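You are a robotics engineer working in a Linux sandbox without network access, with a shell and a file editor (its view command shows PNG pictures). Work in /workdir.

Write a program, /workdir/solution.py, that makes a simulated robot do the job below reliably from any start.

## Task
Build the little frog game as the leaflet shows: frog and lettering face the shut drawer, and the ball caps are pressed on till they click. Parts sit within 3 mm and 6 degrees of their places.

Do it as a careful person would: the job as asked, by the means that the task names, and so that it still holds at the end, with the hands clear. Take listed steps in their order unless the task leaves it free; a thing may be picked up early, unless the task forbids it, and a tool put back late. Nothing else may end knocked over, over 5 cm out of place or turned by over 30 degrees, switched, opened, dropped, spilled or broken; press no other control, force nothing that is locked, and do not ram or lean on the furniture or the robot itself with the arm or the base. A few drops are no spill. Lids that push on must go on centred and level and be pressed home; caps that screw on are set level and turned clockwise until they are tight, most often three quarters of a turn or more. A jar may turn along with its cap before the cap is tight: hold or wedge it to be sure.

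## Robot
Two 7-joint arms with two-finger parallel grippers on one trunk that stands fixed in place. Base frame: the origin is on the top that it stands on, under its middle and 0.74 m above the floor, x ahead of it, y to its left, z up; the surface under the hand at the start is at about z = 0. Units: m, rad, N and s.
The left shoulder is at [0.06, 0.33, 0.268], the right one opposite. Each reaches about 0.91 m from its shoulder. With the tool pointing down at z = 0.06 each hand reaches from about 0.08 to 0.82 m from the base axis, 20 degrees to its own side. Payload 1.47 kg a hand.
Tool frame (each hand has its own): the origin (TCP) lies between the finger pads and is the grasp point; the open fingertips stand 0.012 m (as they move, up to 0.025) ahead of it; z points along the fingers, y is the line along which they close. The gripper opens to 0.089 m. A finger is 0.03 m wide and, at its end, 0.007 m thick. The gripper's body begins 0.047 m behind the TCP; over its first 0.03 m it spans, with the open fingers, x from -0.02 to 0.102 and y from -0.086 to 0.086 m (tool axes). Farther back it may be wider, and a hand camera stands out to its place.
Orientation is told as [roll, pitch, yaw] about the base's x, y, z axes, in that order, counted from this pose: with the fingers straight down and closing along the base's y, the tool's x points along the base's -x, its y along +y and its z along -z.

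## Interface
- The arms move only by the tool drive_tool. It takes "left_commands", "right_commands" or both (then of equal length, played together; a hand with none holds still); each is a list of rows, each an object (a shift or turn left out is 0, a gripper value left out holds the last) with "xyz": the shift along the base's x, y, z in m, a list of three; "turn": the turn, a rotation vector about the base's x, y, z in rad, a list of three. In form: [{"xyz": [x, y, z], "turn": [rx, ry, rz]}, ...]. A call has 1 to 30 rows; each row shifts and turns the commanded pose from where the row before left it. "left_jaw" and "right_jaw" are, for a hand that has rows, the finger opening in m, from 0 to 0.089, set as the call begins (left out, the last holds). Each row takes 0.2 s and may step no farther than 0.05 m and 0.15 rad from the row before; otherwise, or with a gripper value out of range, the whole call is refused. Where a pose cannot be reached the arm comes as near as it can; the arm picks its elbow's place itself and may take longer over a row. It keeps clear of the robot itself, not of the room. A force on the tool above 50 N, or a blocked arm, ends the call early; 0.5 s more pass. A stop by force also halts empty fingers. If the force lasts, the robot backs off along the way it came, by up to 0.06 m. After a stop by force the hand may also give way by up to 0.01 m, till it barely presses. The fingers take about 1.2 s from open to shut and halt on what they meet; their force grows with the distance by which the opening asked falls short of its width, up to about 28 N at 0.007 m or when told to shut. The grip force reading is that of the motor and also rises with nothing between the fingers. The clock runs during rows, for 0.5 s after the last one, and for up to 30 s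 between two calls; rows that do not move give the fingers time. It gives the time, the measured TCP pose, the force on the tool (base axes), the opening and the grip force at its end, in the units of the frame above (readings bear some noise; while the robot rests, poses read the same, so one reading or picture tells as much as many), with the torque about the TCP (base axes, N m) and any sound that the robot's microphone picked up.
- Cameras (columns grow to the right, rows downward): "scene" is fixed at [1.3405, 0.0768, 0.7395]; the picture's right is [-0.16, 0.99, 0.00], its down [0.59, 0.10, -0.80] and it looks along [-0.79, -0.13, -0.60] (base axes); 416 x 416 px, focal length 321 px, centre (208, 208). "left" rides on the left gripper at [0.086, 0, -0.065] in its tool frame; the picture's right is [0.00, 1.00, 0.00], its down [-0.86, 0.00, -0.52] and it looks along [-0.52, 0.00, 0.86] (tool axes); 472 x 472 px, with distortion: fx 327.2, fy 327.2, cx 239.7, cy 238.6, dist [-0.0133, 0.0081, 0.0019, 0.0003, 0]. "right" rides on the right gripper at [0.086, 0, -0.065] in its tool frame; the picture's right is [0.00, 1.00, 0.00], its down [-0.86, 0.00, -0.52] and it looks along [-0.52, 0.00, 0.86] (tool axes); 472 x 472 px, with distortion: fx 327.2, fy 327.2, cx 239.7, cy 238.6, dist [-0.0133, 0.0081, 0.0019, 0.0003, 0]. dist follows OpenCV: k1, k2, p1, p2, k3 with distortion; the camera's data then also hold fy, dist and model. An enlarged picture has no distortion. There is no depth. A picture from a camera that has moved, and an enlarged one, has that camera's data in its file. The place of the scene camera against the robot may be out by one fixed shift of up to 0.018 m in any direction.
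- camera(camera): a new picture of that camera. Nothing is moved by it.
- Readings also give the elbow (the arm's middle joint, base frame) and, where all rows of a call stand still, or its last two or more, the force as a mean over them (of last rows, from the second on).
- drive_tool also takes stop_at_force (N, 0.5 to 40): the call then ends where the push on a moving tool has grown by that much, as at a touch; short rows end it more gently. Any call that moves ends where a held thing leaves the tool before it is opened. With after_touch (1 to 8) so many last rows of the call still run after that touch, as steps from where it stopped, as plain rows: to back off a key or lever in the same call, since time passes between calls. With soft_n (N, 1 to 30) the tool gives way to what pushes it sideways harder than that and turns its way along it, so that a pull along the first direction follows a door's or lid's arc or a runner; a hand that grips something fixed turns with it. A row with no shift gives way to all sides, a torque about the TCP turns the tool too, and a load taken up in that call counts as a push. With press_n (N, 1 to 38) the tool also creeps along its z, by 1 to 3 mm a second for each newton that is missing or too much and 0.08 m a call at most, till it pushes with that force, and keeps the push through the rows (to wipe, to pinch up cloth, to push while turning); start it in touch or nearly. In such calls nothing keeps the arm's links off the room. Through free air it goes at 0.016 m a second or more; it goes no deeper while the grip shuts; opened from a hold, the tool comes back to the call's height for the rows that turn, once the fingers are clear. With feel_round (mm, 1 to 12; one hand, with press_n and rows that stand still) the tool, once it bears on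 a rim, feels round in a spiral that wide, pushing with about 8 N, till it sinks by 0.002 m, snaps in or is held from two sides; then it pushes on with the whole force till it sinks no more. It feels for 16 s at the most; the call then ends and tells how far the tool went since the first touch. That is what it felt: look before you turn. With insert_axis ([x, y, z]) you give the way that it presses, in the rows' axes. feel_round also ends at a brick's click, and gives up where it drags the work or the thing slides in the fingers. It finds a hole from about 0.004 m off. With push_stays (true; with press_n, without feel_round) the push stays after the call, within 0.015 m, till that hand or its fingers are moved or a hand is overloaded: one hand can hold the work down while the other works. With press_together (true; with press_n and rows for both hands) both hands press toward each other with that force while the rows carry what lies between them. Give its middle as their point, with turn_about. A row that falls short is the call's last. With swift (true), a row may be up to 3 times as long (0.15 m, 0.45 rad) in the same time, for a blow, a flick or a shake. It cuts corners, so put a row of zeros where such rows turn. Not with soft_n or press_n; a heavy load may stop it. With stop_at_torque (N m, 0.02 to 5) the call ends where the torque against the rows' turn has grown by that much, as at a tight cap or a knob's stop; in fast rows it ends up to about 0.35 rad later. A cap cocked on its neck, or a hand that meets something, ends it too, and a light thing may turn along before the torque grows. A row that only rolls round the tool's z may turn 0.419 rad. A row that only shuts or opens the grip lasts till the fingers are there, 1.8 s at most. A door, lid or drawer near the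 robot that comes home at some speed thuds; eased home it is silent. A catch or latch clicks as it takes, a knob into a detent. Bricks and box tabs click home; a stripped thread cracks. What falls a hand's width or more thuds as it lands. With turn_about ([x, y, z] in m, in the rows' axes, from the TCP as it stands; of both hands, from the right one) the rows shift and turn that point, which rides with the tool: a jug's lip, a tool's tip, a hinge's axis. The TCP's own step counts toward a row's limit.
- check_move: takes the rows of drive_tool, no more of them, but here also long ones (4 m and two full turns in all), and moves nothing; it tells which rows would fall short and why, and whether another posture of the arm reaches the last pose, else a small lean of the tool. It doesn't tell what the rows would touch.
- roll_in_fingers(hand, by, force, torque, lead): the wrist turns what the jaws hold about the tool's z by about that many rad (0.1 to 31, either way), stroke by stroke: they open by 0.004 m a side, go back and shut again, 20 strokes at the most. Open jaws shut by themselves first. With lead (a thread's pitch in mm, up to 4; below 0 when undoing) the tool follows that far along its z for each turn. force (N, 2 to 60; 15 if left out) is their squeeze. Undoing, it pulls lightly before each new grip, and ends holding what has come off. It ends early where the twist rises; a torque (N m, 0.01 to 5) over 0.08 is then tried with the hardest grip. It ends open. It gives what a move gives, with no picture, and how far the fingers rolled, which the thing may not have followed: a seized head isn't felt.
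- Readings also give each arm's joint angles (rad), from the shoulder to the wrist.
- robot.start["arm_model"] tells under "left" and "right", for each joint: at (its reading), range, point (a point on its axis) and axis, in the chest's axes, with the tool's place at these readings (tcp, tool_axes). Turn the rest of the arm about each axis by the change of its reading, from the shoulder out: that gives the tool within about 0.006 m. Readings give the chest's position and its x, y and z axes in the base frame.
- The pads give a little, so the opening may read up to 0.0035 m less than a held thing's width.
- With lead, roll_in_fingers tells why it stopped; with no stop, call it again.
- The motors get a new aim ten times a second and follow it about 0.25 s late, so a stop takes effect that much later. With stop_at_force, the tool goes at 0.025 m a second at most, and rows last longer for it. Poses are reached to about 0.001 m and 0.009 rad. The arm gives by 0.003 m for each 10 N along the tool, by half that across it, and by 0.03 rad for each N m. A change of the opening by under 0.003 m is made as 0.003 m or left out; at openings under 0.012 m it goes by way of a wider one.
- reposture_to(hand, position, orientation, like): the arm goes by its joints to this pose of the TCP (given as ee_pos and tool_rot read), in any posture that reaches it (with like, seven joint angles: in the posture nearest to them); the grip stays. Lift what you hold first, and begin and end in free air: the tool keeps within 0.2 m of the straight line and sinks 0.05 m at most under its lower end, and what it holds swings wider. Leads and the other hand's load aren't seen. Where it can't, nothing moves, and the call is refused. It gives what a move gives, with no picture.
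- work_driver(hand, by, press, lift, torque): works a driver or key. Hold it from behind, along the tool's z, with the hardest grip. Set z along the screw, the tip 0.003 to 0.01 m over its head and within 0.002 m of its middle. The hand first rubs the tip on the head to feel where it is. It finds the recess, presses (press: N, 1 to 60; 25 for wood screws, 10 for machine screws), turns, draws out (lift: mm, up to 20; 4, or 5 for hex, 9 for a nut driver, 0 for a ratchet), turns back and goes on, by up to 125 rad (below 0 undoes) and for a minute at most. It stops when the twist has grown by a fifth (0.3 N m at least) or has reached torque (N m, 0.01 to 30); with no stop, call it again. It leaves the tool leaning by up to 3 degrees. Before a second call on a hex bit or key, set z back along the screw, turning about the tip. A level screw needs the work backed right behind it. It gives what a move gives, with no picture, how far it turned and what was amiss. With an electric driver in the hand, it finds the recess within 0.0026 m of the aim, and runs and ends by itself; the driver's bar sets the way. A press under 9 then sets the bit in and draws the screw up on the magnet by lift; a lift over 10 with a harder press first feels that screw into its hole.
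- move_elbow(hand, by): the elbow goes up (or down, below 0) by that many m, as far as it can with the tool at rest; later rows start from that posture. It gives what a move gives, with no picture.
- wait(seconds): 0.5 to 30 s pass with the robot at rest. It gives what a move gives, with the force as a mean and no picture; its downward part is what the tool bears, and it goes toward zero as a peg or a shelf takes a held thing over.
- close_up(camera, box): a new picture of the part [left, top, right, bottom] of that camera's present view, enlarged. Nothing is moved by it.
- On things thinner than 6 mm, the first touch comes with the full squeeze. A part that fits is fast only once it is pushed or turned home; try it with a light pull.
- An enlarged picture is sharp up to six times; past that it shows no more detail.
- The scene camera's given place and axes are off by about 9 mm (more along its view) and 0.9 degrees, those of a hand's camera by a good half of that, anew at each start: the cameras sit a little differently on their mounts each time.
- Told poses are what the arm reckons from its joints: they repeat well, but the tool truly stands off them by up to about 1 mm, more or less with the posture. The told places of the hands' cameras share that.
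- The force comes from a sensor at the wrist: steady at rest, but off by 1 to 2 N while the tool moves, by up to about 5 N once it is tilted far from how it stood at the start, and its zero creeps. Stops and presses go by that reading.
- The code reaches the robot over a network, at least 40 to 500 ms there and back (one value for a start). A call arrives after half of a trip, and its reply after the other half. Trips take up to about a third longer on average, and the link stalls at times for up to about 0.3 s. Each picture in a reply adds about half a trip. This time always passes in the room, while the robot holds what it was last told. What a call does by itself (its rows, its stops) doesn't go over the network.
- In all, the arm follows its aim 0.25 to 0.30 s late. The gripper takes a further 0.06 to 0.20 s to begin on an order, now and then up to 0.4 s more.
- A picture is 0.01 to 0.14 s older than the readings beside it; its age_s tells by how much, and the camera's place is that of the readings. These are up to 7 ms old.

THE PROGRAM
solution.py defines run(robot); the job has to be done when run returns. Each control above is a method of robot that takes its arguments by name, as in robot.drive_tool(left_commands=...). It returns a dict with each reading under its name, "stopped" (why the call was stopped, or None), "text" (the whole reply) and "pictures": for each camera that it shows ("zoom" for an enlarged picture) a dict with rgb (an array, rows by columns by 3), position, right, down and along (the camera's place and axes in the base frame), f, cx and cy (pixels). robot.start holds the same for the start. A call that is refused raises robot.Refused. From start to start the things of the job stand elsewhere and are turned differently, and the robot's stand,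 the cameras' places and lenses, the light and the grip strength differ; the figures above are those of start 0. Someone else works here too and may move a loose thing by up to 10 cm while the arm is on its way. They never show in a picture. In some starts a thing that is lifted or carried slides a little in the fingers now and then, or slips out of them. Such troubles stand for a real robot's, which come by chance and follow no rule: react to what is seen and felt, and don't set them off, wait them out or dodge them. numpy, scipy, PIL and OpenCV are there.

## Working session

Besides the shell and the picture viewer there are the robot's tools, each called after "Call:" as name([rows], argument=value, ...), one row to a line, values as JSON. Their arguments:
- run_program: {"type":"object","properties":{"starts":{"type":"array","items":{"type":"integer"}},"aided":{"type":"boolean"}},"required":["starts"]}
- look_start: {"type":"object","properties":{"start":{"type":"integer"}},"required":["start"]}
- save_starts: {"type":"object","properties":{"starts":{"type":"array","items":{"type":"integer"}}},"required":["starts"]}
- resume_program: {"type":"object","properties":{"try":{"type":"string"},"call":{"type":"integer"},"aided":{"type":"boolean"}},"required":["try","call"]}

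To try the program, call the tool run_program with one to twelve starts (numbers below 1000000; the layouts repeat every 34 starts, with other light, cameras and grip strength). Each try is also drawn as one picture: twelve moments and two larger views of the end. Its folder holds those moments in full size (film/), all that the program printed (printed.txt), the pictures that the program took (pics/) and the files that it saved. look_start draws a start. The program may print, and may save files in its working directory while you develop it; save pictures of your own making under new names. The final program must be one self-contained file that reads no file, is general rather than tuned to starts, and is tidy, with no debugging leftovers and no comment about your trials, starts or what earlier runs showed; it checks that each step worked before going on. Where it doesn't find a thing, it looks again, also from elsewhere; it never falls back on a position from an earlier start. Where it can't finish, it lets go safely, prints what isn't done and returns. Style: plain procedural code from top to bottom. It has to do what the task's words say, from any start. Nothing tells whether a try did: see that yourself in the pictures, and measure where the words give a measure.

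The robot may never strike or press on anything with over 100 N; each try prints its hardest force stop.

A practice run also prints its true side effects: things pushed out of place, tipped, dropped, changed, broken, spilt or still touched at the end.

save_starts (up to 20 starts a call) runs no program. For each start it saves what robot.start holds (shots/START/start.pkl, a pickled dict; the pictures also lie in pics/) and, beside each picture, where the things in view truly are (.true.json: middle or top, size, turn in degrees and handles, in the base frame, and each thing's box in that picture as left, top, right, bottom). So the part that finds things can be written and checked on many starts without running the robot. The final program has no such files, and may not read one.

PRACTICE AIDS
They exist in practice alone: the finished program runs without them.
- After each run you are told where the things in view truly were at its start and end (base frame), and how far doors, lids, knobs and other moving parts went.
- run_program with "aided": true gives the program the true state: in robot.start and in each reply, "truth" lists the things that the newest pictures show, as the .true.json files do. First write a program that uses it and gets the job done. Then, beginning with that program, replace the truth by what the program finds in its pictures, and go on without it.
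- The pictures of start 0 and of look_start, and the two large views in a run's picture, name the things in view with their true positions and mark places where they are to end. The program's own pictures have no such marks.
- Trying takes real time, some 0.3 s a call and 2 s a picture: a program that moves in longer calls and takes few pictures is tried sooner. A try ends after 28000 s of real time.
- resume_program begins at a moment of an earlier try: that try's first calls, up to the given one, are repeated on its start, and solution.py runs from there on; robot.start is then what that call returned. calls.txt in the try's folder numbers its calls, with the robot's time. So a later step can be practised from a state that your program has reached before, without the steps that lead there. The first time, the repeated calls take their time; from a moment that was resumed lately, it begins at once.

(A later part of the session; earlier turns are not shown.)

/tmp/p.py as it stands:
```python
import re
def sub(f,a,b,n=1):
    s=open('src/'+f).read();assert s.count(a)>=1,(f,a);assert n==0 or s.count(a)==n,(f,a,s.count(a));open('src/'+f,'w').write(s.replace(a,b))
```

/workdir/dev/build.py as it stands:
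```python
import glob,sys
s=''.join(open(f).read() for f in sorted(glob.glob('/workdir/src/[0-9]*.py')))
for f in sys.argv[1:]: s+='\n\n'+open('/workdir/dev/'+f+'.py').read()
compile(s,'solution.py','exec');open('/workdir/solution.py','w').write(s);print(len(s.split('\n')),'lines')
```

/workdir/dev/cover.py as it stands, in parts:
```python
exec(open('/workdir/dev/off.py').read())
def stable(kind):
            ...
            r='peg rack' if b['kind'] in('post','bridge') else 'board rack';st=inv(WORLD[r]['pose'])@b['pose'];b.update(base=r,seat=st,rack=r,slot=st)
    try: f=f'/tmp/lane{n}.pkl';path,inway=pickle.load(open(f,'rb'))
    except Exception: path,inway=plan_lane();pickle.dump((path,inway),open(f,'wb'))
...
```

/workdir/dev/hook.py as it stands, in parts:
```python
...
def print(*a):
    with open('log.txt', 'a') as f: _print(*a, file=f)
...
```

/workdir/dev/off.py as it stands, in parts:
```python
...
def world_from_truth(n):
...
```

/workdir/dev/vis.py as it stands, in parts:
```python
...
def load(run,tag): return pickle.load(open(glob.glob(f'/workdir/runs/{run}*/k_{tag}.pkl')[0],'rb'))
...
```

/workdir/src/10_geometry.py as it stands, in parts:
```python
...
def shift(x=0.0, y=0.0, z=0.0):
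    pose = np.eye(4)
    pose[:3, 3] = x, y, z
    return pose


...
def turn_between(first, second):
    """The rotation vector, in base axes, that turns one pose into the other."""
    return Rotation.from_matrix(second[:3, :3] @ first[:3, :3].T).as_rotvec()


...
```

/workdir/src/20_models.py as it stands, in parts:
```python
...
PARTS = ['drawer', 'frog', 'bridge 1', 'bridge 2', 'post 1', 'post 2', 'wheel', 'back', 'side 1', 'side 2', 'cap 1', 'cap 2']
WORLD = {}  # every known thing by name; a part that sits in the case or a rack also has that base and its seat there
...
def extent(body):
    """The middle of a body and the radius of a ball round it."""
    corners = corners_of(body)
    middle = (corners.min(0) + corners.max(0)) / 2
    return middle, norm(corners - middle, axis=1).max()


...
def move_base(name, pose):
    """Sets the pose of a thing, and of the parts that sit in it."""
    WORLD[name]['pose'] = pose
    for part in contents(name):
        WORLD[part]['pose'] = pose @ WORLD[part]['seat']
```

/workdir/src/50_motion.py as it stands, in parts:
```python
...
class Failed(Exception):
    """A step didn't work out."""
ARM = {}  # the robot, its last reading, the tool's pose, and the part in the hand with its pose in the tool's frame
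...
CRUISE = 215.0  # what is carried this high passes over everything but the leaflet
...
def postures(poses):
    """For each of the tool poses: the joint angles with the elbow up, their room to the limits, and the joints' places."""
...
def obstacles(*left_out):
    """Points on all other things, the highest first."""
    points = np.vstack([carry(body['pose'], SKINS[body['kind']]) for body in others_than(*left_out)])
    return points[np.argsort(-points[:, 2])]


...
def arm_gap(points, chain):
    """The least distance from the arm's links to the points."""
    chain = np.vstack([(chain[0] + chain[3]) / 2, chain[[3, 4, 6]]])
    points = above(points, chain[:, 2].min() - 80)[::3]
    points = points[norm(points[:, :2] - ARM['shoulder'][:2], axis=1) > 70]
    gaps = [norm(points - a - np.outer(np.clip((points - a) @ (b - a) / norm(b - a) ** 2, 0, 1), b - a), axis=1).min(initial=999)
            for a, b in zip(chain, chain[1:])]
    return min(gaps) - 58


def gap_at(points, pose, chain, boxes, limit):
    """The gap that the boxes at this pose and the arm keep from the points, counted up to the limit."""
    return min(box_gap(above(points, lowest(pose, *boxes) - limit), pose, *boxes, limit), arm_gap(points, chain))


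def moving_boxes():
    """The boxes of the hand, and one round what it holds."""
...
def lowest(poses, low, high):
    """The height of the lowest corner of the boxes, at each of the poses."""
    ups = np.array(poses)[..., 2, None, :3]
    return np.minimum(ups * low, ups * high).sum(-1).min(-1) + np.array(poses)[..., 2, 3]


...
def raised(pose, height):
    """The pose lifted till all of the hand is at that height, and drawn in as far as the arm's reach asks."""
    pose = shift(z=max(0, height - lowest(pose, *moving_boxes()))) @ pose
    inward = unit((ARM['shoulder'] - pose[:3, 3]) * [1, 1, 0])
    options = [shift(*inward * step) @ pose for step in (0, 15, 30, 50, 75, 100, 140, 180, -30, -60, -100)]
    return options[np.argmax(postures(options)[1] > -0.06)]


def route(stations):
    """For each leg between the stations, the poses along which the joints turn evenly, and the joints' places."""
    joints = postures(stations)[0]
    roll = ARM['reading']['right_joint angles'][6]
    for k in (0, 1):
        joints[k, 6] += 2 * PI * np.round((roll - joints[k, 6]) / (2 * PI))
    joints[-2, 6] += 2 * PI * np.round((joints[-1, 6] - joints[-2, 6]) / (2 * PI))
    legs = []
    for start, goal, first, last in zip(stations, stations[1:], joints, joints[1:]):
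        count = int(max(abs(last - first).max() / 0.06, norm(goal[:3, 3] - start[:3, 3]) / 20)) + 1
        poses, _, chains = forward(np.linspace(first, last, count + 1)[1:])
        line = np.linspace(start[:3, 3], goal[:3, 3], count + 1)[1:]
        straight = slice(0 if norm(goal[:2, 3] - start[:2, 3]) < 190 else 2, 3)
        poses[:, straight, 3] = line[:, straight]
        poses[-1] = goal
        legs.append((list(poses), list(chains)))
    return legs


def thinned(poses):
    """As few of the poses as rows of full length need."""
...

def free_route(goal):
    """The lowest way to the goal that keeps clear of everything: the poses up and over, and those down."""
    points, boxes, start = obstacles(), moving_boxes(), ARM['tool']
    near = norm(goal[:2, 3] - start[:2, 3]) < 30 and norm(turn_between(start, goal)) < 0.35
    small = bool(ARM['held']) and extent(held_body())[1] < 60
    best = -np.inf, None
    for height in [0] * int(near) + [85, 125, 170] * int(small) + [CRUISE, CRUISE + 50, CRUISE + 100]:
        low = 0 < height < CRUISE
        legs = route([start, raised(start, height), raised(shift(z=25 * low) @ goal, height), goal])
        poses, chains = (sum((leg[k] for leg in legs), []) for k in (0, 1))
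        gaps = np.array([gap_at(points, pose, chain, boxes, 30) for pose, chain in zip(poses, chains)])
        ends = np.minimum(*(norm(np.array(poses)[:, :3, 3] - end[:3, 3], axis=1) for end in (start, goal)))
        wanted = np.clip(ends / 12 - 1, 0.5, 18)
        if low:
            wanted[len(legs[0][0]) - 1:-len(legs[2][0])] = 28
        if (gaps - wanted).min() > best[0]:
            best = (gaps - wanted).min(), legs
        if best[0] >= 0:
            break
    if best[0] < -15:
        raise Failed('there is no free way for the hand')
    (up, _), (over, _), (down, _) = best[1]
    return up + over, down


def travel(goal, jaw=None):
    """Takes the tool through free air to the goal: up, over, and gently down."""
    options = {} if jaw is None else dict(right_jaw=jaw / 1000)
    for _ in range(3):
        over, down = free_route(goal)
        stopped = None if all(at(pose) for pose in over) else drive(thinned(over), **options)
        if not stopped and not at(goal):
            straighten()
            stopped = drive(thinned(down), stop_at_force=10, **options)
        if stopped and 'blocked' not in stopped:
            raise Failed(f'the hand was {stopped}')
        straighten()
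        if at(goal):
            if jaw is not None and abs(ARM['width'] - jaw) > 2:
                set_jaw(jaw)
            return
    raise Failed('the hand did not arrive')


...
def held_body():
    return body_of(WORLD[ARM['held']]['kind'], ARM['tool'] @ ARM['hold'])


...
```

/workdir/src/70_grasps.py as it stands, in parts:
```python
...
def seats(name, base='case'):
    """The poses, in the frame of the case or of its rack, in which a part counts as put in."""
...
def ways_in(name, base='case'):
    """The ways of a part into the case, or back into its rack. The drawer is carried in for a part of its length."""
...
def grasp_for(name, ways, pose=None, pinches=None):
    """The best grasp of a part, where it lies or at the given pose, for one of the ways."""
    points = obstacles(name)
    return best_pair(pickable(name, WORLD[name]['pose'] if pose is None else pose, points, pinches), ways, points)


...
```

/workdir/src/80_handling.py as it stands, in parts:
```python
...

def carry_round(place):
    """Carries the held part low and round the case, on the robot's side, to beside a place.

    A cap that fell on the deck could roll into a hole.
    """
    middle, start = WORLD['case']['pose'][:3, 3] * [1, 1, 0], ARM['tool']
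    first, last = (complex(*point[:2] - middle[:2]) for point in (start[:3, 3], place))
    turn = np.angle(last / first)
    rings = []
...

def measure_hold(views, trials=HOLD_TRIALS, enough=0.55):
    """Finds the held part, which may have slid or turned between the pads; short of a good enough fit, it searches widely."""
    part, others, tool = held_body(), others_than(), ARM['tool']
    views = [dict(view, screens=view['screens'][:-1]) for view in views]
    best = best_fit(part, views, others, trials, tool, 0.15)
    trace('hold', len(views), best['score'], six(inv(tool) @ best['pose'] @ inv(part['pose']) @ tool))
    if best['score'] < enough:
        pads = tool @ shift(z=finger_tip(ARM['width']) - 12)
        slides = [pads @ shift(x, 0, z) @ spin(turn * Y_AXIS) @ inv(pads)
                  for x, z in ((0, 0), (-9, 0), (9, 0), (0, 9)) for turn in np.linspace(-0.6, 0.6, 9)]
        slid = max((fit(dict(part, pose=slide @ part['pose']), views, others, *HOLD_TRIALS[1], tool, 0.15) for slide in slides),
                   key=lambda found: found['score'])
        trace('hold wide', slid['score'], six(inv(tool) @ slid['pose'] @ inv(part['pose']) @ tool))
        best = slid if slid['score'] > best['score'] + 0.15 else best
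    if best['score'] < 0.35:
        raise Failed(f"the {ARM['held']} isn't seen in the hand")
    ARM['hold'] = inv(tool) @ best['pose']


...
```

View /tmp/a.png

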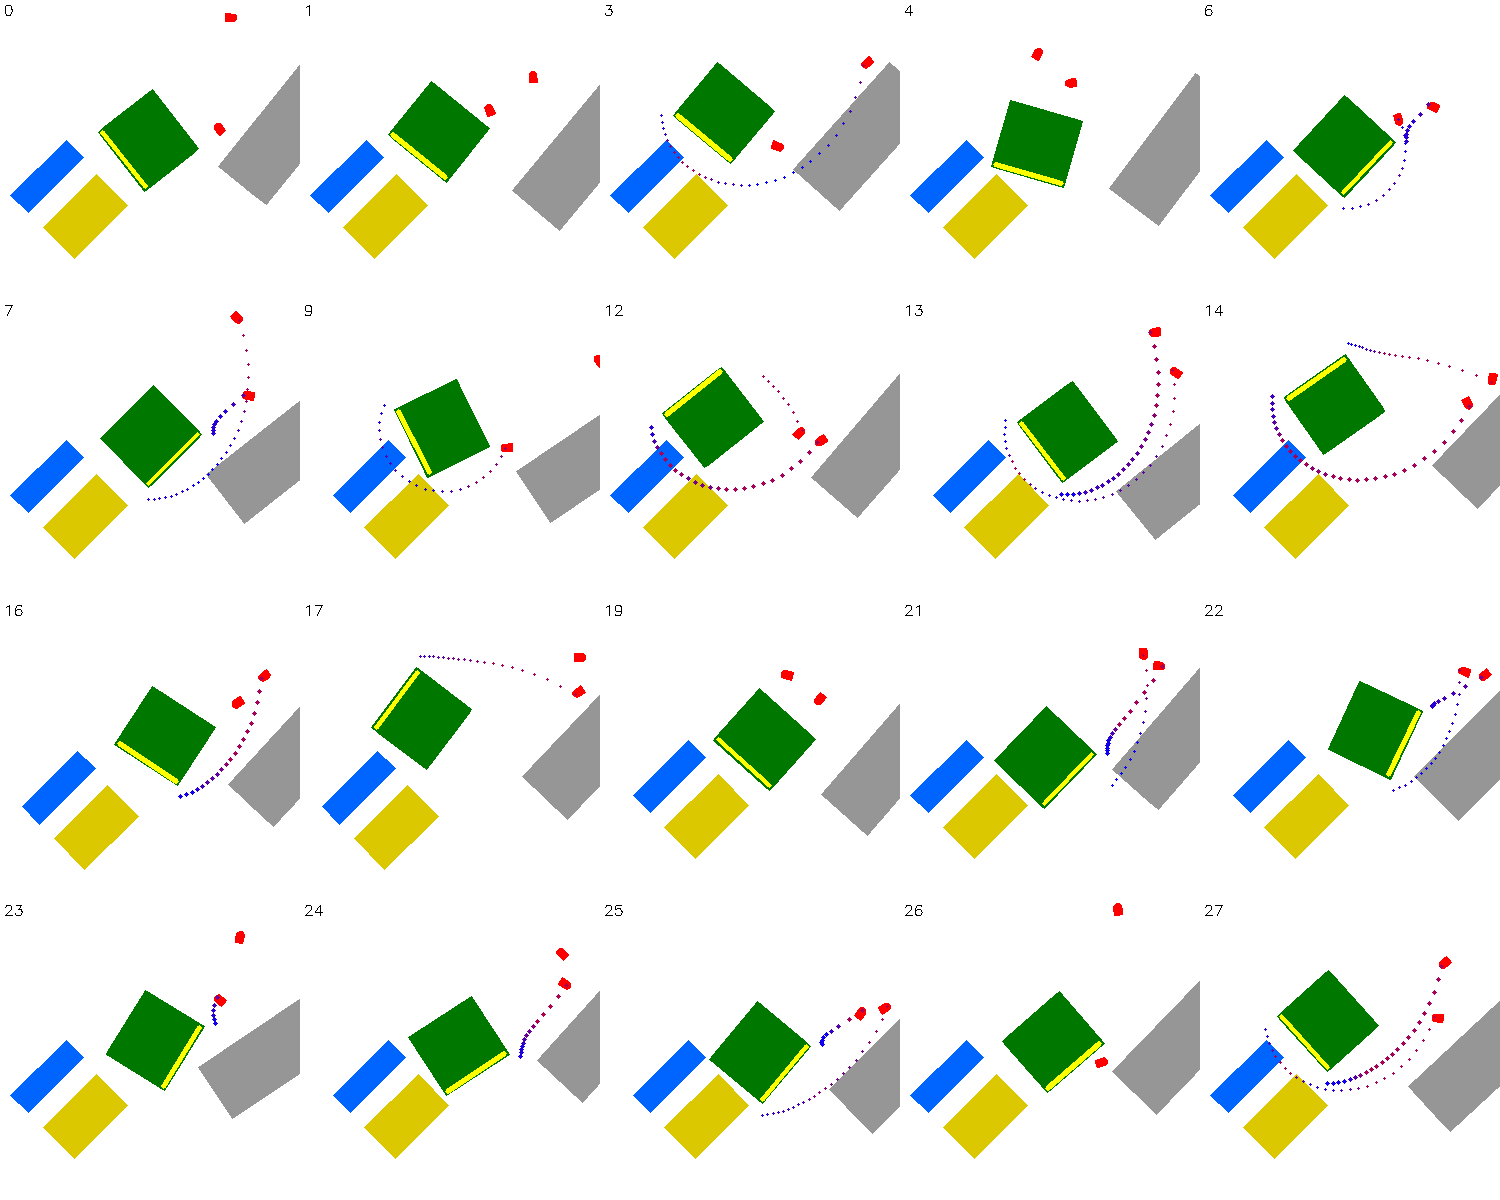

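```bash
cd /workdir; for d in runs/02[2-9]_* runs/03[0-3]_*; do awk -v d=$(basename $d) '/STATE/ && !/again/ {part=$3} /right_jaw.: 0.0\}/ && match($0,/\[[^]]*\]/) {g=$2; gp=substr($0,RSTART,RLENGTH)} /left the tool/ && /#/ {match($0,/\[[^]]*\]/); r=""; if (match($0,/row [0-9]+/)) r=substr($0,RSTART,RLENGTH); match($0,/\[[^]]*\]/); print d,part,"grip",g,gp,"drop",$2,$4,r,substr($0,RSTART,RLENGTH)} /AGAIN found/ {print "      ",d,$0}' $d/log.txt; done | sed 's/  */ /g' | cut -c1-150
```

```text
 025_start11 * AGAIN found case [ 0.1 0.9 0.2 0. -0. 0.5]
 025_start11 * AGAIN found case [ 0.2 -0. -0. -0. -0. 0. ]
 025_start11 * AGAIN found case [-0.2 -0. 0. 0. 0. 0. ]
 025_start11 * AGAIN found case [ 0.1 -0.1 -0. 0. -0. -0.1]
 025_start11 * AGAIN found case [-0.1 0.1 0. 0. -0. -0. ]
 025_start11 * AGAIN found case [ 0.1 0. -0. -0. 0. 0. ]
 025_start11 * AGAIN found case [ 0.1 0. -0. -0. -0. -0. ]
 025_start11 * AGAIN found case [-0.1 0.1 -0. 0. 0. 0. ]
 025_start11 * AGAIN found case [ 0.2 0.2 -0. 0. -0. 0. ]
 025_start11 * AGAIN found case [-0. -0.2 0. 0. -0. -0. ]
 025_start11 * AGAIN found case [-0.2 0.1 0.1 0. 0. 0.1]
 025_start11 * AGAIN found case [ 0.1 -0.1 -0.1 0. 0. -0. ]
 025_start11 * AGAIN found case [-0. -0.1 0. -0. -0. -0. ]
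 025_start11 * AGAIN found case [-0.1 -0. 0. 0. 0. 0. ]
 025_start11 * AGAIN found case [ 0. -0.1 0. 0. -0. -0. ]
 025_start11 * AGAIN found case [ 0. 0.1 -0. 0. 0. -0. ]
 025_start11 * AGAIN found case [ 0.1 0.1 -0. -0. -0. 0. ]
 025_start11 * AGAIN found case [-0.2 -0.2 0. 0. 0. -0. ]
 025_start11 * AGAIN found case [0.2 0.9 0.1 0.1 0. 0.3]
 025_start11 * AGAIN found case [-0.1 -0. 0. -0. 0. 0. ]
 025_start11 * AGAIN found case [-0.1 -0.6 -0.2 -0. -0. -0.3]
 025_start11 * AGAIN found case [ 0.2 -0. -0. -0. 0. 0. ]
 025_start11 * AGAIN found case [-0.1 0. 0. 0. -0. 0. ]
 025_start11 * AGAIN found case [-0.1 -0.2 -0. -0. 0. -0.1]
 025_start11 * AGAIN found case [-0. 0.2 0.1 0. 0. 0.1]
 025_start11 * AGAIN found case [ 0. -0. -0. -0. -0. -0.]
 025_start11 * AGAIN found case [ 0.1 0. -0. 0. -0. -0. ]
 025_start11 * AGAIN found case [-0.1 0.1 0. 0. 0. 0. ]
 025_start11 * AGAIN found case [0. 0.6 0.1 0. 0. 0.2]
 025_start11 * AGAIN found case [ 0.1 0.2 -0. 0. -0. 0. ]
025_start8 frog grip 152s [ 390.1 -374.8 27.3] drop 157s 30 row 6 [ 390.8 -370.8 226. ]
 025_start8 trace('AGAIN', name); old = WORLD[name]['pose']; _find_again(name); trace('AGAIN found', name, six(inv(old) @ WORLD[name]['pose']))
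026_start8 grip drop 160s 4 row 4 [ 390.7 -375.2 143.3]
 027_start11 * AGAIN found cap 1 [-0. 85.3 1.2 23.7 0. 0. ]
 027_start2 * AGAIN found frog [-58.3 19.5 0. -0. -0. -4.6]
 027_start2 * AGAIN found case [ 0.9 26.4 -0.5 0. -0. -0.1]
027_start3 cap1 grip 785s [ 659.7 -465.7 31.9] drop 792s 30 row 14 [ 641.6 -354. 259.5]
 027_start3 * AGAIN found cap 1 [-250.2 -30.8 -56.7 33.8 -9.5 -18.5]
027_start3 cap1 grip 849s [ 552.4 -267. 29.3] drop 856s 30 row 15 [ 462.8 -205.7 273.3]
 027_start3 * AGAIN found cap 1 [-237.8 127.4 35.6 146.3 -42.1 18.5]
 027_start3 * AGAIN found cap 2 [ -0. 30.7 72.4 -12.6 0. 0. ]
027_start4 bridge1 grip 332s [284.4 247.1 71.4] drop 335s 1 row 1 [285.2 246.8 95.9]
 027_start4 * AGAIN found bridge 1 [ 3.2 -4.8 -30. 0.2 -0.4 -180. ]
027_start4 cap1 grip 1154s [ 528.7 -254.4 25.9] drop 1192s 5 row 5 [ 527.8 -250.7 52.5]
027_start5 post1 grip 406s [367.6 163.2 60.6] drop 411s 11 row 5 [367.9 162.4 233. ]
 027_start5 * AGAIN found post 1 [ -65.9 -28.2 -178.3 0.1 -0.3 5.1]
 027_start5 * AGAIN found post 1 [-0. -0.8 0. 0. 0. -5.3]
 027_start5 * AGAIN found post 1 [-18.5 228.2 0. 0. 0. -34. ]
027_start5 cap2 grip 884s [ 817.2 -332. 29.9] drop 892s 19 row 19 [ 570.8 -303.9 248.6]
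 027_start5 * AGAIN found cap 2 [-218.4 36.8 -55.1 -173.8 -0.2 -0.4]
 027_start7 * AGAIN found cap 1 [ 0. 74.4 -25.3 -177.1 0. 0. ]
027_start7 cap2 grip 738s [ 801.2 -381.4 31.1] drop 744s 30 row 13 [ 674.2 -174.2 258.5]
 027_start7 * AGAIN found cap 2 [-328.5 37.6 291.3 -11.2 -17.9 -9.7]
033_start3 drawer grip 257s [353.6 17.6 159.3] drop 303s 26 row 25 [490.5 130.1 159.6]
 033_start3 * AGAIN found case [560.5 18.1 0.1 0. -0. 69.5] moved [55.8 26. ]
033_start3 cap1 grip 990s [ 663.1 -469.8 31.6] drop 994s 1 row 1 [ 663.1 -470.1 56.8]
 033_start3 * AGAIN found cap 1 [ 689.2 -476.9 12.5 -7.8 -90.9 -12.8] moved [11.7 10.5]
033_start3 cap2 grip 1100s [ 426.1 -211.1 28.9] drop 1107s 30 row 12 [ 452.9 -182.7 250.2]
 033_start3 * AGAIN found cap 2 [ 471.1 -161.6 12.7 11.7 -90.3 14.4] moved [-0.4 40. ]
 033_start3 * AGAIN found cap 1 [465.4 191. 12.2 -31.8 -86.1 -32.3] moved [118.6 195.1]
 033_start3 * AGAIN found cap 2 [330.4 20.1 12.8 34.8 -86.6 37.5] moved [-153.2 -148.2]
 033_start7 * AGAIN found frog [567. 63.7 -0.1 0.1 0.1 18.8] moved [ 77.5 -30.7]
 033_start7 * AGAIN found bridge 2 [ 610.5 -270.2 9.3 0.3 0.3 -173.7] moved [ 0.3 -1.3]
033_start7 cap2 grip 1126s [ 806.7 -372.1 29.6] drop 1130s 12 row 6 [ 761.6 -366.6 247.8]
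 033_start7 * AGAIN found cap 2 [ 798.2 -180.9 12.6 69.9 -67.5 62.6] moved [ 19.8 178.7]
033_start7 cap2 grip 1175s [ 795.1 -196.5 29.8] drop 1182s 16 row 16 [ 530.4 -345.7 202.5]
 033_start7 * AGAIN found cap 2 [ 514.2 -199.1 13. 78.5 -60.9 72.1] moved [-33.6 151. ]
```

```bash
cd /workdir; cat > /tmp/x.py <<'E'
exec(open('/tmp/p.py').read())
s=open('src/80_handling.py').read();a=s.index('def carry_round');b=s.index('def measure_hold(');open('src/80_handling.py','w').write(s[:a]+s[b:])
f='50_motion.py'
sub(f,"    return min(gaps) - 58\n","    return min(*gaps, *chain[:, 2]) - 58\n")
s=open('src/'+f).read();a=s.index('def free_route');b=s.index('def travel(')
s=s[:a]+'''def lowered(poses, points, boxes):
    """The poses of a route, let down as far as there is room, so that a part that slips doesn't fall far."""
    needs = []
    for pose in poses:
        options = [shift(z=-depth) @ pose for depth in np.arange(0, max(1, lowest(pose, *boxes) - 40), 20)]
        clear = itertools.takewhile(lambda each: each[1] > -0.06 and gap_at(points, each[0], each[2], boxes, 30) > 27,
                                    zip(options, *postures(options)[1:]))
        needs.append(min((option[2, 3] for option, _, _ in clear), default=pose[2, 3]))
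    needs = ndimage.grey_dilation(needs, structure=np.minimum(0, 50 - 25 * abs(np.arange(-8, 9))), mode='nearest')
    return [shift(z=min(0, need - pose[2, 3])) @ pose for need, pose in zip(needs, poses)]


def free_route(goal):
    """A way to the goal that keeps clear of everything: the poses up and over, and those down."""
    points, boxes, start = obstacles(), moving_boxes(), ARM['tool']
    near = norm(goal[:2, 3] - start[:2, 3]) < 30 and norm(turn_between(start, goal)) < 0.35
    best = -np.inf, None, None
    for height in [0] * int(near) + [CRUISE, CRUISE + 50, CRUISE + 100]:
        legs = route([start, raised(start, height), raised(goal, height), goal])
        poses, chains = (sum((leg[k] for leg in legs), []) for k in (0, 1))
        gaps = np.array([gap_at(points, pose, chain, boxes, 30) for pose, chain in zip(poses, chains)])
        ends = np.minimum(*(norm(np.array(poses)[:, :3, 3] - end[:3, 3], axis=1) for end in (start, goal)))
        margin = (gaps - np.clip(ends / 12 - 1, 0.5, 18)).min()
        if margin > best[0]:
            best = margin, poses, len(legs[2][0])
        if margin >= 0:
            break
    margin, poses, down = best
    if margin < -15:
        raise Failed('there is no free way for the hand')
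    if ARM['held'] and extent(held_body())[1] < 60:
        poses = lowered(poses, points, boxes)[:-1] + [goal]
    return poses[:-down], poses[-down:]


'''+s[b:]
open('src/'+f,'w').write(s)
E
python /tmp/x.py
cat > /tmp/x.py <<'E'
exec(open('dev/off.py').read())
trace=lambda *a:None
for n in (3,7,12,13,21,24):
  for k in ('frog','post 1','cap 1','cap 2'):
    path,inway=pickle.load(open(f'/tmp/lane{n}.pkl','rb'))
    if k in inway or (k[0]!='c' and n>7): continue
    world_from_truth(n)
    for q in PARTS[:PARTS.index(k)]: WORLD[q].update(base='case',seat=seats(q)[0],lost=False)
    move_base('case',path[-1])
    g=grasp_for(k,ways_in(k))
    if not g: print(n,k,'no direct grasp');continue
    ARM.update(held=k,hold=g['hold'],width=g['width'],tool=shift(z=25)@WORLD[k]['pose']@inv(g['hold']));ARM['reading']['right_joint angles']=postures([ARM['tool']])[0][0]
    t=time.time();o,d=free_route(g['way'][0]@inv(g['hold']));o=thinned(o);print(n,k,'%.1fs'%(time.time()-t),np.array([(p@g['hold'])[2,3] for p in o]).astype(int),np.array([(p@g['hold'])[2,3] for p in d]).astype(int))
E
timeout 570 python /tmp/x.py
```

```text
3 post 1 0.6s [ 80 105 105 105 105 105 125 125 140 165 165 165 165 165 165 165 165 165] [165 140 134 134 134 116  98  80]
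3 cap 2 1.2s [ 72  79  79  79  79  79  79  78  78  77  77  76  76  75  74  73  93 112 132 131 150 149 149 168 188 187 207 206 206 226 226 225 225] [207 189]
7 post 1 0.6s [ 70  95 120 145 145 145 145 125 125 128] [130 132 134 134 134 116  98  80]
7 cap 1 0.7s [ 71  79  76  74  73  71  70  69  68  67  66  86 110 134 158 183 202 202 223 224 225] [207 189]
7 cap 2 0.7s [ 74 112 122 119  93  76  79 103 127 151 150 149 149 148 147 166 165 165 165 165 164 164 183 203 203 223 224 224 225 225 226 226 227] [208 189]
12 cap 1 1.3s [ 76  77  78  99 120 121 121 141 140 139 158 176 175 174 173 191 190 168 187 206 205 223 223 222 221 221 221 221] [205 188]
12 cap 2 0.9s [ 76  77  78  78 118 138 138 137 136 155 154 152 171 169 187 186 204 203 202 221 221 221 221 221] [205 188]
13 cap 1 1.3s [ 71  80  79  78  78  78  77  77  77  77  76  76  76  75  95  95  94 114 114 113 133 133 132 132 132 152 151 151 151 150 150 150 150 149 169 169 189 188 188 188 188 188
 187 187 187 187 187 187 206 206 206 226 226 226 226 226 226 225 225 225 225] [207 189]
13 cap 2 1.1s [ 76  78  79  80  80  80  80 100 119 138 137 136 135 153 152 150 168 187 185 184 183 182 201 221 221 221] [205 189]
21 cap 1 1.3s [ 76  77  77  78  79  79  80  80  81  81  81  81  81  80  80  79  78  76  75  74  72  71  69  87 112 136 160 184 203 222 222 221 221 221 221] [205 188]
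21 cap 2 0.9s [ 76  74  73  72  71  70  73  97 121 146 165 164 163 162 162 181 180 180 179 179 179 198 198 198 218 218 218 218 218 218 218 219 219 220 220 221 221] [205 188]
24 cap 1 1.6s [ 69  70  72  74  76  78  80  82  84  87  88  89  73  75  76  78  79  79  80  80  79  79  80 104 128 152 176 194 193 212 210 229 228 228 227 227 227 226 213 219] [219 219 204 188]
24 cap 2 1.0s [ 69  76  77  78  79  79  99 119 139 158 157 156 174 172 171 169 168 186 185 184 203 222 222 221 221 221 221] [210 199 188]
```

```bash
cd /workdir; cat > /tmp/x.py <<'E'
exec(open('/tmp/p.py').read())
f='50_motion.py'
sub(f,'''    needs = []
    for pose in poses:
        options''','''    needs = []
    for pose in poses[:-1]:
        options''')
sub(f,"grey_dilation(needs, structure","grey_dilation(needs + [poses[-1][2, 3]], structure")
sub(f,"lowered(poses, points, boxes)[:-1] + [goal]","lowered(poses, points, boxes)")
E
python /tmp/x.py; python dev/build.py hook full
```

```text
2060 lines
```

Call:
run_program(starts=[13,14,16,17,18,19,20,21], aided=true)

```text
start 13: the program ran to its end; ended at 1010 s after 451 calls; force stops 0; side effects: none; picture: runs/034_start13/film.png
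truly, at the start (base frame, m): game case middle [0.443, -0.154, 0.089], turned 37.0 degrees; back board middle [0.138, 0.004, 0.07], turned 135.0 degrees; side board middle [0.173, 0.039, 0.053], turned 135.0 degrees; side board middle [0.209, 0.074, 0.053], turned 135.0 degrees; frog middle [0.506, -0.416, 0.033], turned 46.0 degrees; mill post middle [0.368, 0.092, 0.03], turned 135.0 degrees; bridge middle [0.283, 0.177, 0.033], turned -135.0 degrees; mill post middle [0.332, 0.127, 0.03], turned 135.0 degrees; bridge middle [0.23, 0.23, 0.033], turned -135.0 degrees; mill wheel middle [0.726, -0.542, 0.015], turned -146.0 degrees; score drawer middle [0.686, -0.272, 0.019], turned 135.0 degrees; ball cap middle [0.762, -0.434, 0.013], turned 96.0 degrees; ball cap middle [0.634, -0.501, 0.013], turned 52.0 degrees; leaflet middle [0.321, -0.552, 0.133], turned 129.0 degrees
truly, at the end (base frame, m): game case middle [0.445, -0.153, 0.089], turned 36.0 degrees; back board middle [0.387, -0.073, 0.124], turned 36.0 degrees; side board middle [0.357, -0.217, 0.107], turned 126.0 degrees; side board middle [0.534, -0.09, 0.107], turned 126.0 degrees; frog middle [0.445, -0.155, 0.091], turned 35.0 degrees; mill post middle [0.462, -0.221, 0.072], turned 36.0 degrees; bridge middle [0.388, -0.192, 0.075], turned 36.0 degrees; mill post middle [0.504, -0.19, 0.072], turned -144.0 degrees; bridge middle [0.498, -0.112, 0.075], turned 36.0 degrees; mill wheel middle [0.483, -0.205, 0.088], turned -144.0 degrees; score drawer middle [0.462, -0.177, 0.027], turned 36.0 degrees; ball cap middle [0.475, -0.008, 0.186], turned -180.0 degrees; ball cap middle [0.297, -0.137, 0.186], turned 123.0 degrees

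start 14: the program ran to its end; ended at 1577 s after 595 calls; force stops 0; side effects: none; picture: runs/034_start14/film.png
truly, at the start (base frame, m): game case middle [0.391, -0.149, 0.089], turned -65.0 degrees; back board middle [0.138, 0.004, 0.07], turned 135.0 degrees; side board middle [0.173, 0.039, 0.053], turned 135.0 degrees; side board middle [0.209, 0.074, 0.053], turned 135.0 degrees; frog middle [0.459, -0.373, 0.033], turned 176.0 degrees; mill post middle [0.368, 0.092, 0.03], turned 135.0 degrees; bridge middle [0.283, 0.177, 0.033], turned -135.0 degrees; mill post middle [0.332, 0.127, 0.03], turned 135.0 degrees; bridge middle [0.23, 0.23, 0.033], turned -135.0 degrees; mill wheel middle [0.568, -0.397, 0.015], turned 147.0 degrees; score drawer middle [0.704, -0.282, 0.019], turned 139.0 degrees; ball cap middle [0.534, -0.475, 0.013], turned -153.0 degrees; ball cap middle [0.612, -0.554, 0.013], turned 167.0 degrees; leaflet middle [0.435, -0.593, 0.133], turned 136.0 degrees
truly, at the end (base frame, m): game case middle [0.489, -0.032, 0.089], turned -52.0 degrees; back board middle [0.569, 0.028, 0.124], turned -52.0 degrees; side board middle [0.423, 0.054, 0.107], turned 38.0 degrees; side board middle [0.555, -0.118, 0.107], turned 37.0 degrees; frog middle [0.489, -0.032, 0.091], turned -52.0 degrees; mill post middle [0.423, -0.051, 0.072], turned 128.0 degrees; bridge middle [0.449, 0.023, 0.075], turned 128.0 degrees; mill post middle [0.454, -0.092, 0.072], turned 128.0 degrees; bridge middle [0.533, -0.085, 0.075], turned 128.0 degrees; mill wheel middle [0.439, -0.071, 0.088], turned 128.0 degrees; score drawer middle [0.467, -0.05, 0.027], turned -52.0 degrees; ball cap middle [0.635, -0.059, 0.186], turned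 -69.0 degrees; ball cap middle [0.502, 0.116, 0.186], turned 169.0 degrees

start 16: the program ran to its end; ended at 1045 s after 382 calls; force stops 0; side effects: none; picture: runs/034_start16/film.png
truly, at the start (base frame, m): game case middle [0.38, -0.166, 0.089], turned -53.0 degrees; back board middle [0.103, 0.039, 0.07], turned 135.0 degrees; side board middle [0.138, 0.074, 0.053], turned 135.0 degrees; side board middle [0.173, 0.11, 0.053], turned 135.0 degrees; frog middle [0.473, 0.044, 0.033], turned 116.0 degrees; mill post middle [0.332, 0.127, 0.03], turned 135.0 degrees; bridge middle [0.247, 0.212, 0.033], turned -135.0 degrees; mill post middle [0.297, 0.163, 0.03], turned 135.0 degrees; bridge middle [0.194, 0.265, 0.033], turned -135.0 degrees; mill wheel middle [0.528, -0.507, 0.015], turned 17.0 degrees; score drawer middle [0.68, -0.247, 0.019], turned -135.0 degrees; ball cap middle [0.622, -0.464, 0.013], turned 127.0 degrees; ball cap middle [0.536, -0.379, 0.013], turned 125.0 degrees; leaflet middle [0.378, -0.577, 0.133], turned 137.0 degrees
truly, at the end (base frame, m): game case middle [0.388, -0.149, 0.089], turned 47.0 degrees; back board middle [0.316, -0.081, 0.124], turned 47.0 degrees; side board middle [0.315, -0.229, 0.107], turned 138.0 degrees; side board middle [0.463, -0.068, 0.107], turned 137.0 degrees; frog middle [0.389, -0.15, 0.091], turned 47.0 degrees; mill post middle [0.418, -0.211, 0.072], turned 47.0 degrees; bridge middle [0.341, -0.197, 0.075], turned 48.0 degrees; mill post middle [0.453, -0.172, 0.072], turned -133.0 degrees; bridge middle [0.433, -0.097, 0.075], turned -133.0 degrees; mill wheel middle [0.436, -0.192, 0.088], turned -133.0 degrees; score drawer middle [0.411, -0.167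, 0.027], turned 47.0 degrees; ball cap middle [0.24, -0.162, 0.186], turned 164.0 degrees; ball cap middle [0.389, 0.0, 0.186], turned 109.0 degrees

start 17: the program ran to its end; ended at 1105 s after 390 calls; force stops 0; side effects: none; picture: runs/034_start17/film.png
truly, at the start (base frame, m): game case middle [0.376, -0.108, 0.089], turned -32.0 degrees; back board middle [0.103, 0.039, 0.07], turned 135.0 degrees; side board middle [0.138, 0.074, 0.053], turned 135.0 degrees; side board middle [0.173, 0.11, 0.053], turned 135.0 degrees; frog middle [0.479, -0.287, 0.033], turned 145.0 degrees; mill post middle [0.332, 0.127, 0.03], turned 135.0 degrees; bridge middle [0.247, 0.212, 0.033], turned -135.0 degrees; mill post middle [0.297, 0.163, 0.03], turned 135.0 degrees; bridge middle [0.194, 0.265, 0.033], turned -135.0 degrees; mill wheel middle [0.549, -0.392, 0.015], turned 115.0 degrees; score drawer middle [0.67, -0.229, 0.019], turned 53.0 degrees; ball cap middle [0.681, -0.514, 0.013], turned -95.0 degrees; ball cap middle [0.57, -0.509, 0.013], turned 127.0 degrees; leaflet middle [0.4, -0.561, 0.133], turned 136.0 degrees
truly, at the end (base frame, m): game case middle [0.461, 0.002, 0.089], turned -55.0 degrees; back board middle [0.543, 0.058, 0.124], turned -55.0 degrees; side board middle [0.398, 0.09, 0.107], turned 35.0 degrees; side board middle [0.524, -0.088, 0.107], turned 35.0 degrees; frog middle [0.461, 0.001, 0.091], turned -55.0 degrees; mill post middle [0.394, -0.014, 0.072], turned 125.0 degrees; bridge middle [0.424, 0.059, 0.075], turned -54.0 degrees; mill post middle [0.424, -0.057, 0.072], turned 125.0 degrees; bridge middle [0.502, -0.052, 0.075], turned 125.0 degrees; mill wheel middle [0.409, -0.035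, 0.088], turned -55.0 degrees; score drawer middle [0.438, -0.015, 0.027], turned -55.0 degrees; ball cap middle [0.606, -0.031, 0.186], turned -69.0 degrees; ball cap middle [0.48, 0.149, 0.186], turned 136.0 degrees

start 18: the program ran to its end; ended at 1317 s after 512 calls; force stops 0; side effects: none; picture: runs/034_start18/film.png
truly, at the start (base frame, m): game case middle [0.48, 0.002, 0.089], turned 143.0 degrees; back board middle [0.138, 0.074, 0.07], turned 135.0 degrees; side board middle [0.173, 0.11, 0.053], turned 135.0 degrees; side board middle [0.209, 0.145, 0.053], turned 135.0 degrees; frog middle [0.526, -0.281, 0.033], turned 123.0 degrees; mill post middle [0.368, 0.163, 0.03], turned 135.0 degrees; bridge middle [0.283, 0.247, 0.033], turned -135.0 degrees; mill post middle [0.332, 0.198, 0.03], turned 135.0 degrees; bridge middle [0.23, 0.301, 0.033], turned -135.0 degrees; mill wheel middle [0.398, -0.225, 0.015], turned 180.0 degrees; score drawer middle [0.709, -0.195, 0.019], turned 136.0 degrees; ball cap middle [0.642, -0.463, 0.013], turned 161.0 degrees; ball cap middle [0.502, -0.361, 0.013], turned -142.0 degrees; leaflet middle [0.412, -0.518, 0.133], turned 129.0 degrees
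truly, at the end (base frame, m): game case middle [0.462, -0.054, 0.089], turned 87.0 degrees; back board middle [0.363, -0.049, 0.124], turned 87.0 degrees; side board middle [0.458, -0.164, 0.107], turned 177.0 degrees; side board middle [0.468, 0.055, 0.107], turned 177.0 degrees; frog middle [0.463, -0.054, 0.091], turned 87.0 degrees; mill post middle [0.525, -0.083, 0.072], turned 87.0 degrees; bridge middle [0.457, -0.121, 0.075], turned 88.0 degrees; mill post middle [0.527, -0.031, 0.072], turned -93.0 degrees; bridge middle [0.463, 0.014, 0.075], turned -93.0 degrees; mill wheel middle [0.527, -0.056, 0.088], turned 88.0 degrees; score drawer middle [0.49, -0.055, 0.027], turned 87.0 degrees; ball cap middle [0.357, -0.159, 0.186], turned -73.0 degrees; ball cap middle [0.367, 0.06, 0.186], turned -31.0 degrees

start 19: the program ran to its end; ended at 873 s after 328 calls; force stops 0; side effects: none; picture: runs/034_start19/film.png
truly, at the start (base frame, m): game case middle [0.419, -0.145, 0.089], turned 48.0 degrees; back board middle [0.138, 0.004, 0.07], turned 135.0 degrees; side board middle [0.173, 0.039, 0.053], turned 135.0 degrees; side board middle [0.209, 0.074, 0.053], turned 135.0 degrees; frog middle [0.583, -0.444, 0.033], turned -148.0 degrees; mill post middle [0.368, 0.092, 0.03], turned 135.0 degrees; bridge middle [0.283, 0.177, 0.033], turned -135.0 degrees; mill post middle [0.332, 0.127, 0.03], turned 135.0 degrees; bridge middle [0.23, 0.23, 0.033], turned -135.0 degrees; mill wheel middle [0.689, -0.5, 0.015], turned -50.0 degrees; score drawer middle [0.792, -0.362, 0.019], turned 148.0 degrees; ball cap middle [0.625, -0.216, 0.013], turned 76.0 degrees; ball cap middle [0.547, -0.321, 0.013], turned 140.0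 degrees; leaflet middle [0.352, -0.55, 0.133], turned 139.0 degrees
truly, at the end (base frame, m): game case middle [0.419, -0.145, 0.089], turned 48.0 degrees; back board middle [0.345, -0.079, 0.124], turned 48.0 degrees; side board middle [0.346, -0.226, 0.107], turned 138.0 degrees; side board middle [0.492, -0.064, 0.107], turned 138.0 degrees; frog middle [0.42, -0.145, 0.091], turned 48.0 degrees; mill post middle [0.449, -0.207, 0.072], turned 48.0 degrees; bridge middle [0.372, -0.194, 0.075], turned -132.0 degrees; mill post middle [0.484, -0.169, 0.072], turned 48.0 degrees; bridge middle [0.463, -0.093, 0.075], turned 48.0 degrees; mill wheel middle [0.467, -0.188, 0.088], turned -132.0 degrees; score drawer middle [0.44, -0.164, 0.027], turned 48.0 degrees; ball cap middle [0.672, -0.136, 0.013], turned -101.0 degrees; ball cap middle [0.271, -0.16, 0.186], turned 162.0 degrees
gave up cap 2

start 20: the program ran to its end; ended at 962 s after 392 calls; force stops 0; side effects: none; picture: runs/034_start20/film.png
truly, at the start (base frame, m): game case middle [0.541, -0.058, 0.089], turned -41.0 degrees; back board middle [0.138, 0.074, 0.07], turned 135.0 degrees; side board middle [0.173, 0.11, 0.053], turned 135.0 degrees; side board middle [0.209, 0.145, 0.053], turned 135.0 degrees; frog middle [0.337, -0.176, 0.033], turned -127.0 degrees; mill post middle [0.368, 0.163, 0.03], turned 135.0 degrees; bridge middle [0.283, 0.247, 0.033], turned -135.0 degrees; mill post middle [0.332, 0.198, 0.03], turned 135.0 degrees; bridge middle [0.23, 0.301, 0.033], turned -135.0 degrees; mill wheel middle [0.433, -0.294, 0.015], turned -107.0 degrees; score drawer middle [0.754, -0.324, 0.019], turned -131.0 degrees; ball cap middle [0.513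, -0.313, 0.013], turned 106.0 degrees; ball cap middle [0.572, -0.397, 0.013], turned -57.0 degrees; leaflet middle [0.389, -0.504, 0.133], turned 126.0 degrees
truly, at the end (base frame, m): game case middle [0.514, -0.083, 0.089], turned 25.0 degrees; back board middle [0.472, 0.007, 0.124], turned 25.0 degrees; side board middle [0.415, -0.129, 0.107], turned 115.0 degrees; side board middle [0.614, -0.037, 0.107], turned 115.0 degrees; frog middle [0.515, -0.083, 0.091], turned 25.0 degrees; mill post middle [0.518, -0.151, 0.072], turned 25.0 degrees; bridge middle [0.451, -0.11, 0.075], turned -155.0 degrees; mill post middle [0.565, -0.13, 0.072], turned -155.0 degrees; bridge middle [0.575, -0.052, 0.075], turned -155.0 degrees; mill wheel middle [0.542, -0.14, 0.088], turned 24.0 degrees; score drawer middle [0.527, -0.108, 0.027], turned 25.0 degrees; ball cap middle [0.372, -0.038, 0.186], turned 163.0 degrees; ball cap middle [0.571, 0.054, 0.186], turned 144.0 degrees

start 21: the program ran to its end; ended at 839 s after 293 calls; force stops 0; side effects: none; picture: runs/034_start21/film.png
truly, at the start (base frame, m): game case middle [0.362, -0.084, 0.089], turned 136.0 degrees; back board middle [0.138, 0.074, 0.07], turned 135.0 degrees; side board middle [0.173, 0.11, 0.053], turned 135.0 degrees; side board middle [0.209, 0.145, 0.053], turned 135.0 degrees; frog middle [0.466, 0.08, 0.033], turned 177.0 degrees; mill post middle [0.368, 0.163, 0.03], turned 135.0 degrees; bridge middle [0.283, 0.247, 0.033], turned -135.0 degrees; mill post middle [0.332, 0.198, 0.03], turned 135.0 degrees; bridge middle [0.23, 0.301, 0.033], turned -135.0 degrees; mill wheel middle [0.487, -0.326, 0.015], turned 32.0 degrees; score drawer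 middle [0.683, -0.174, 0.019], turned -42.0 degrees; ball cap middle [0.655, -0.448, 0.013], turned -97.0 degrees; ball cap middle [0.693, -0.398, 0.013], turned -173.0 degrees; leaflet middle [0.434, -0.521, 0.133], turned 139.0 degrees
truly, at the end (base frame, m): game case middle [0.363, -0.085, 0.089], turned 135.0 degrees; back board middle [0.293, -0.156, 0.124], turned 135.0 degrees; side board middle [0.44, -0.161, 0.107], turned -135.0 degrees; side board middle [0.285, -0.008, 0.107], turned -135.0 degrees; frog middle [0.364, -0.084, 0.091], turned 136.0 degrees; mill post middle [0.427, -0.057, 0.072], turned 135.0 degrees; bridge middle [0.41, -0.134, 0.075], turned -45.0 degrees; mill post middle [0.39, -0.021, 0.072], turned 135.0 degrees; bridge middle [0.313, -0.038, 0.075], turned -44.0 degrees; mill wheel middle [0.408, -0.039, 0.088], turned 135.0 degrees; score drawer middle [0.382, -0.064, 0.027], turned 135.0 degrees; ball cap middle [0.371, -0.233, 0.186], turned -59.0 degrees; ball cap middle [0.214, -0.079, 0.186], turned 107.0 degrees
```

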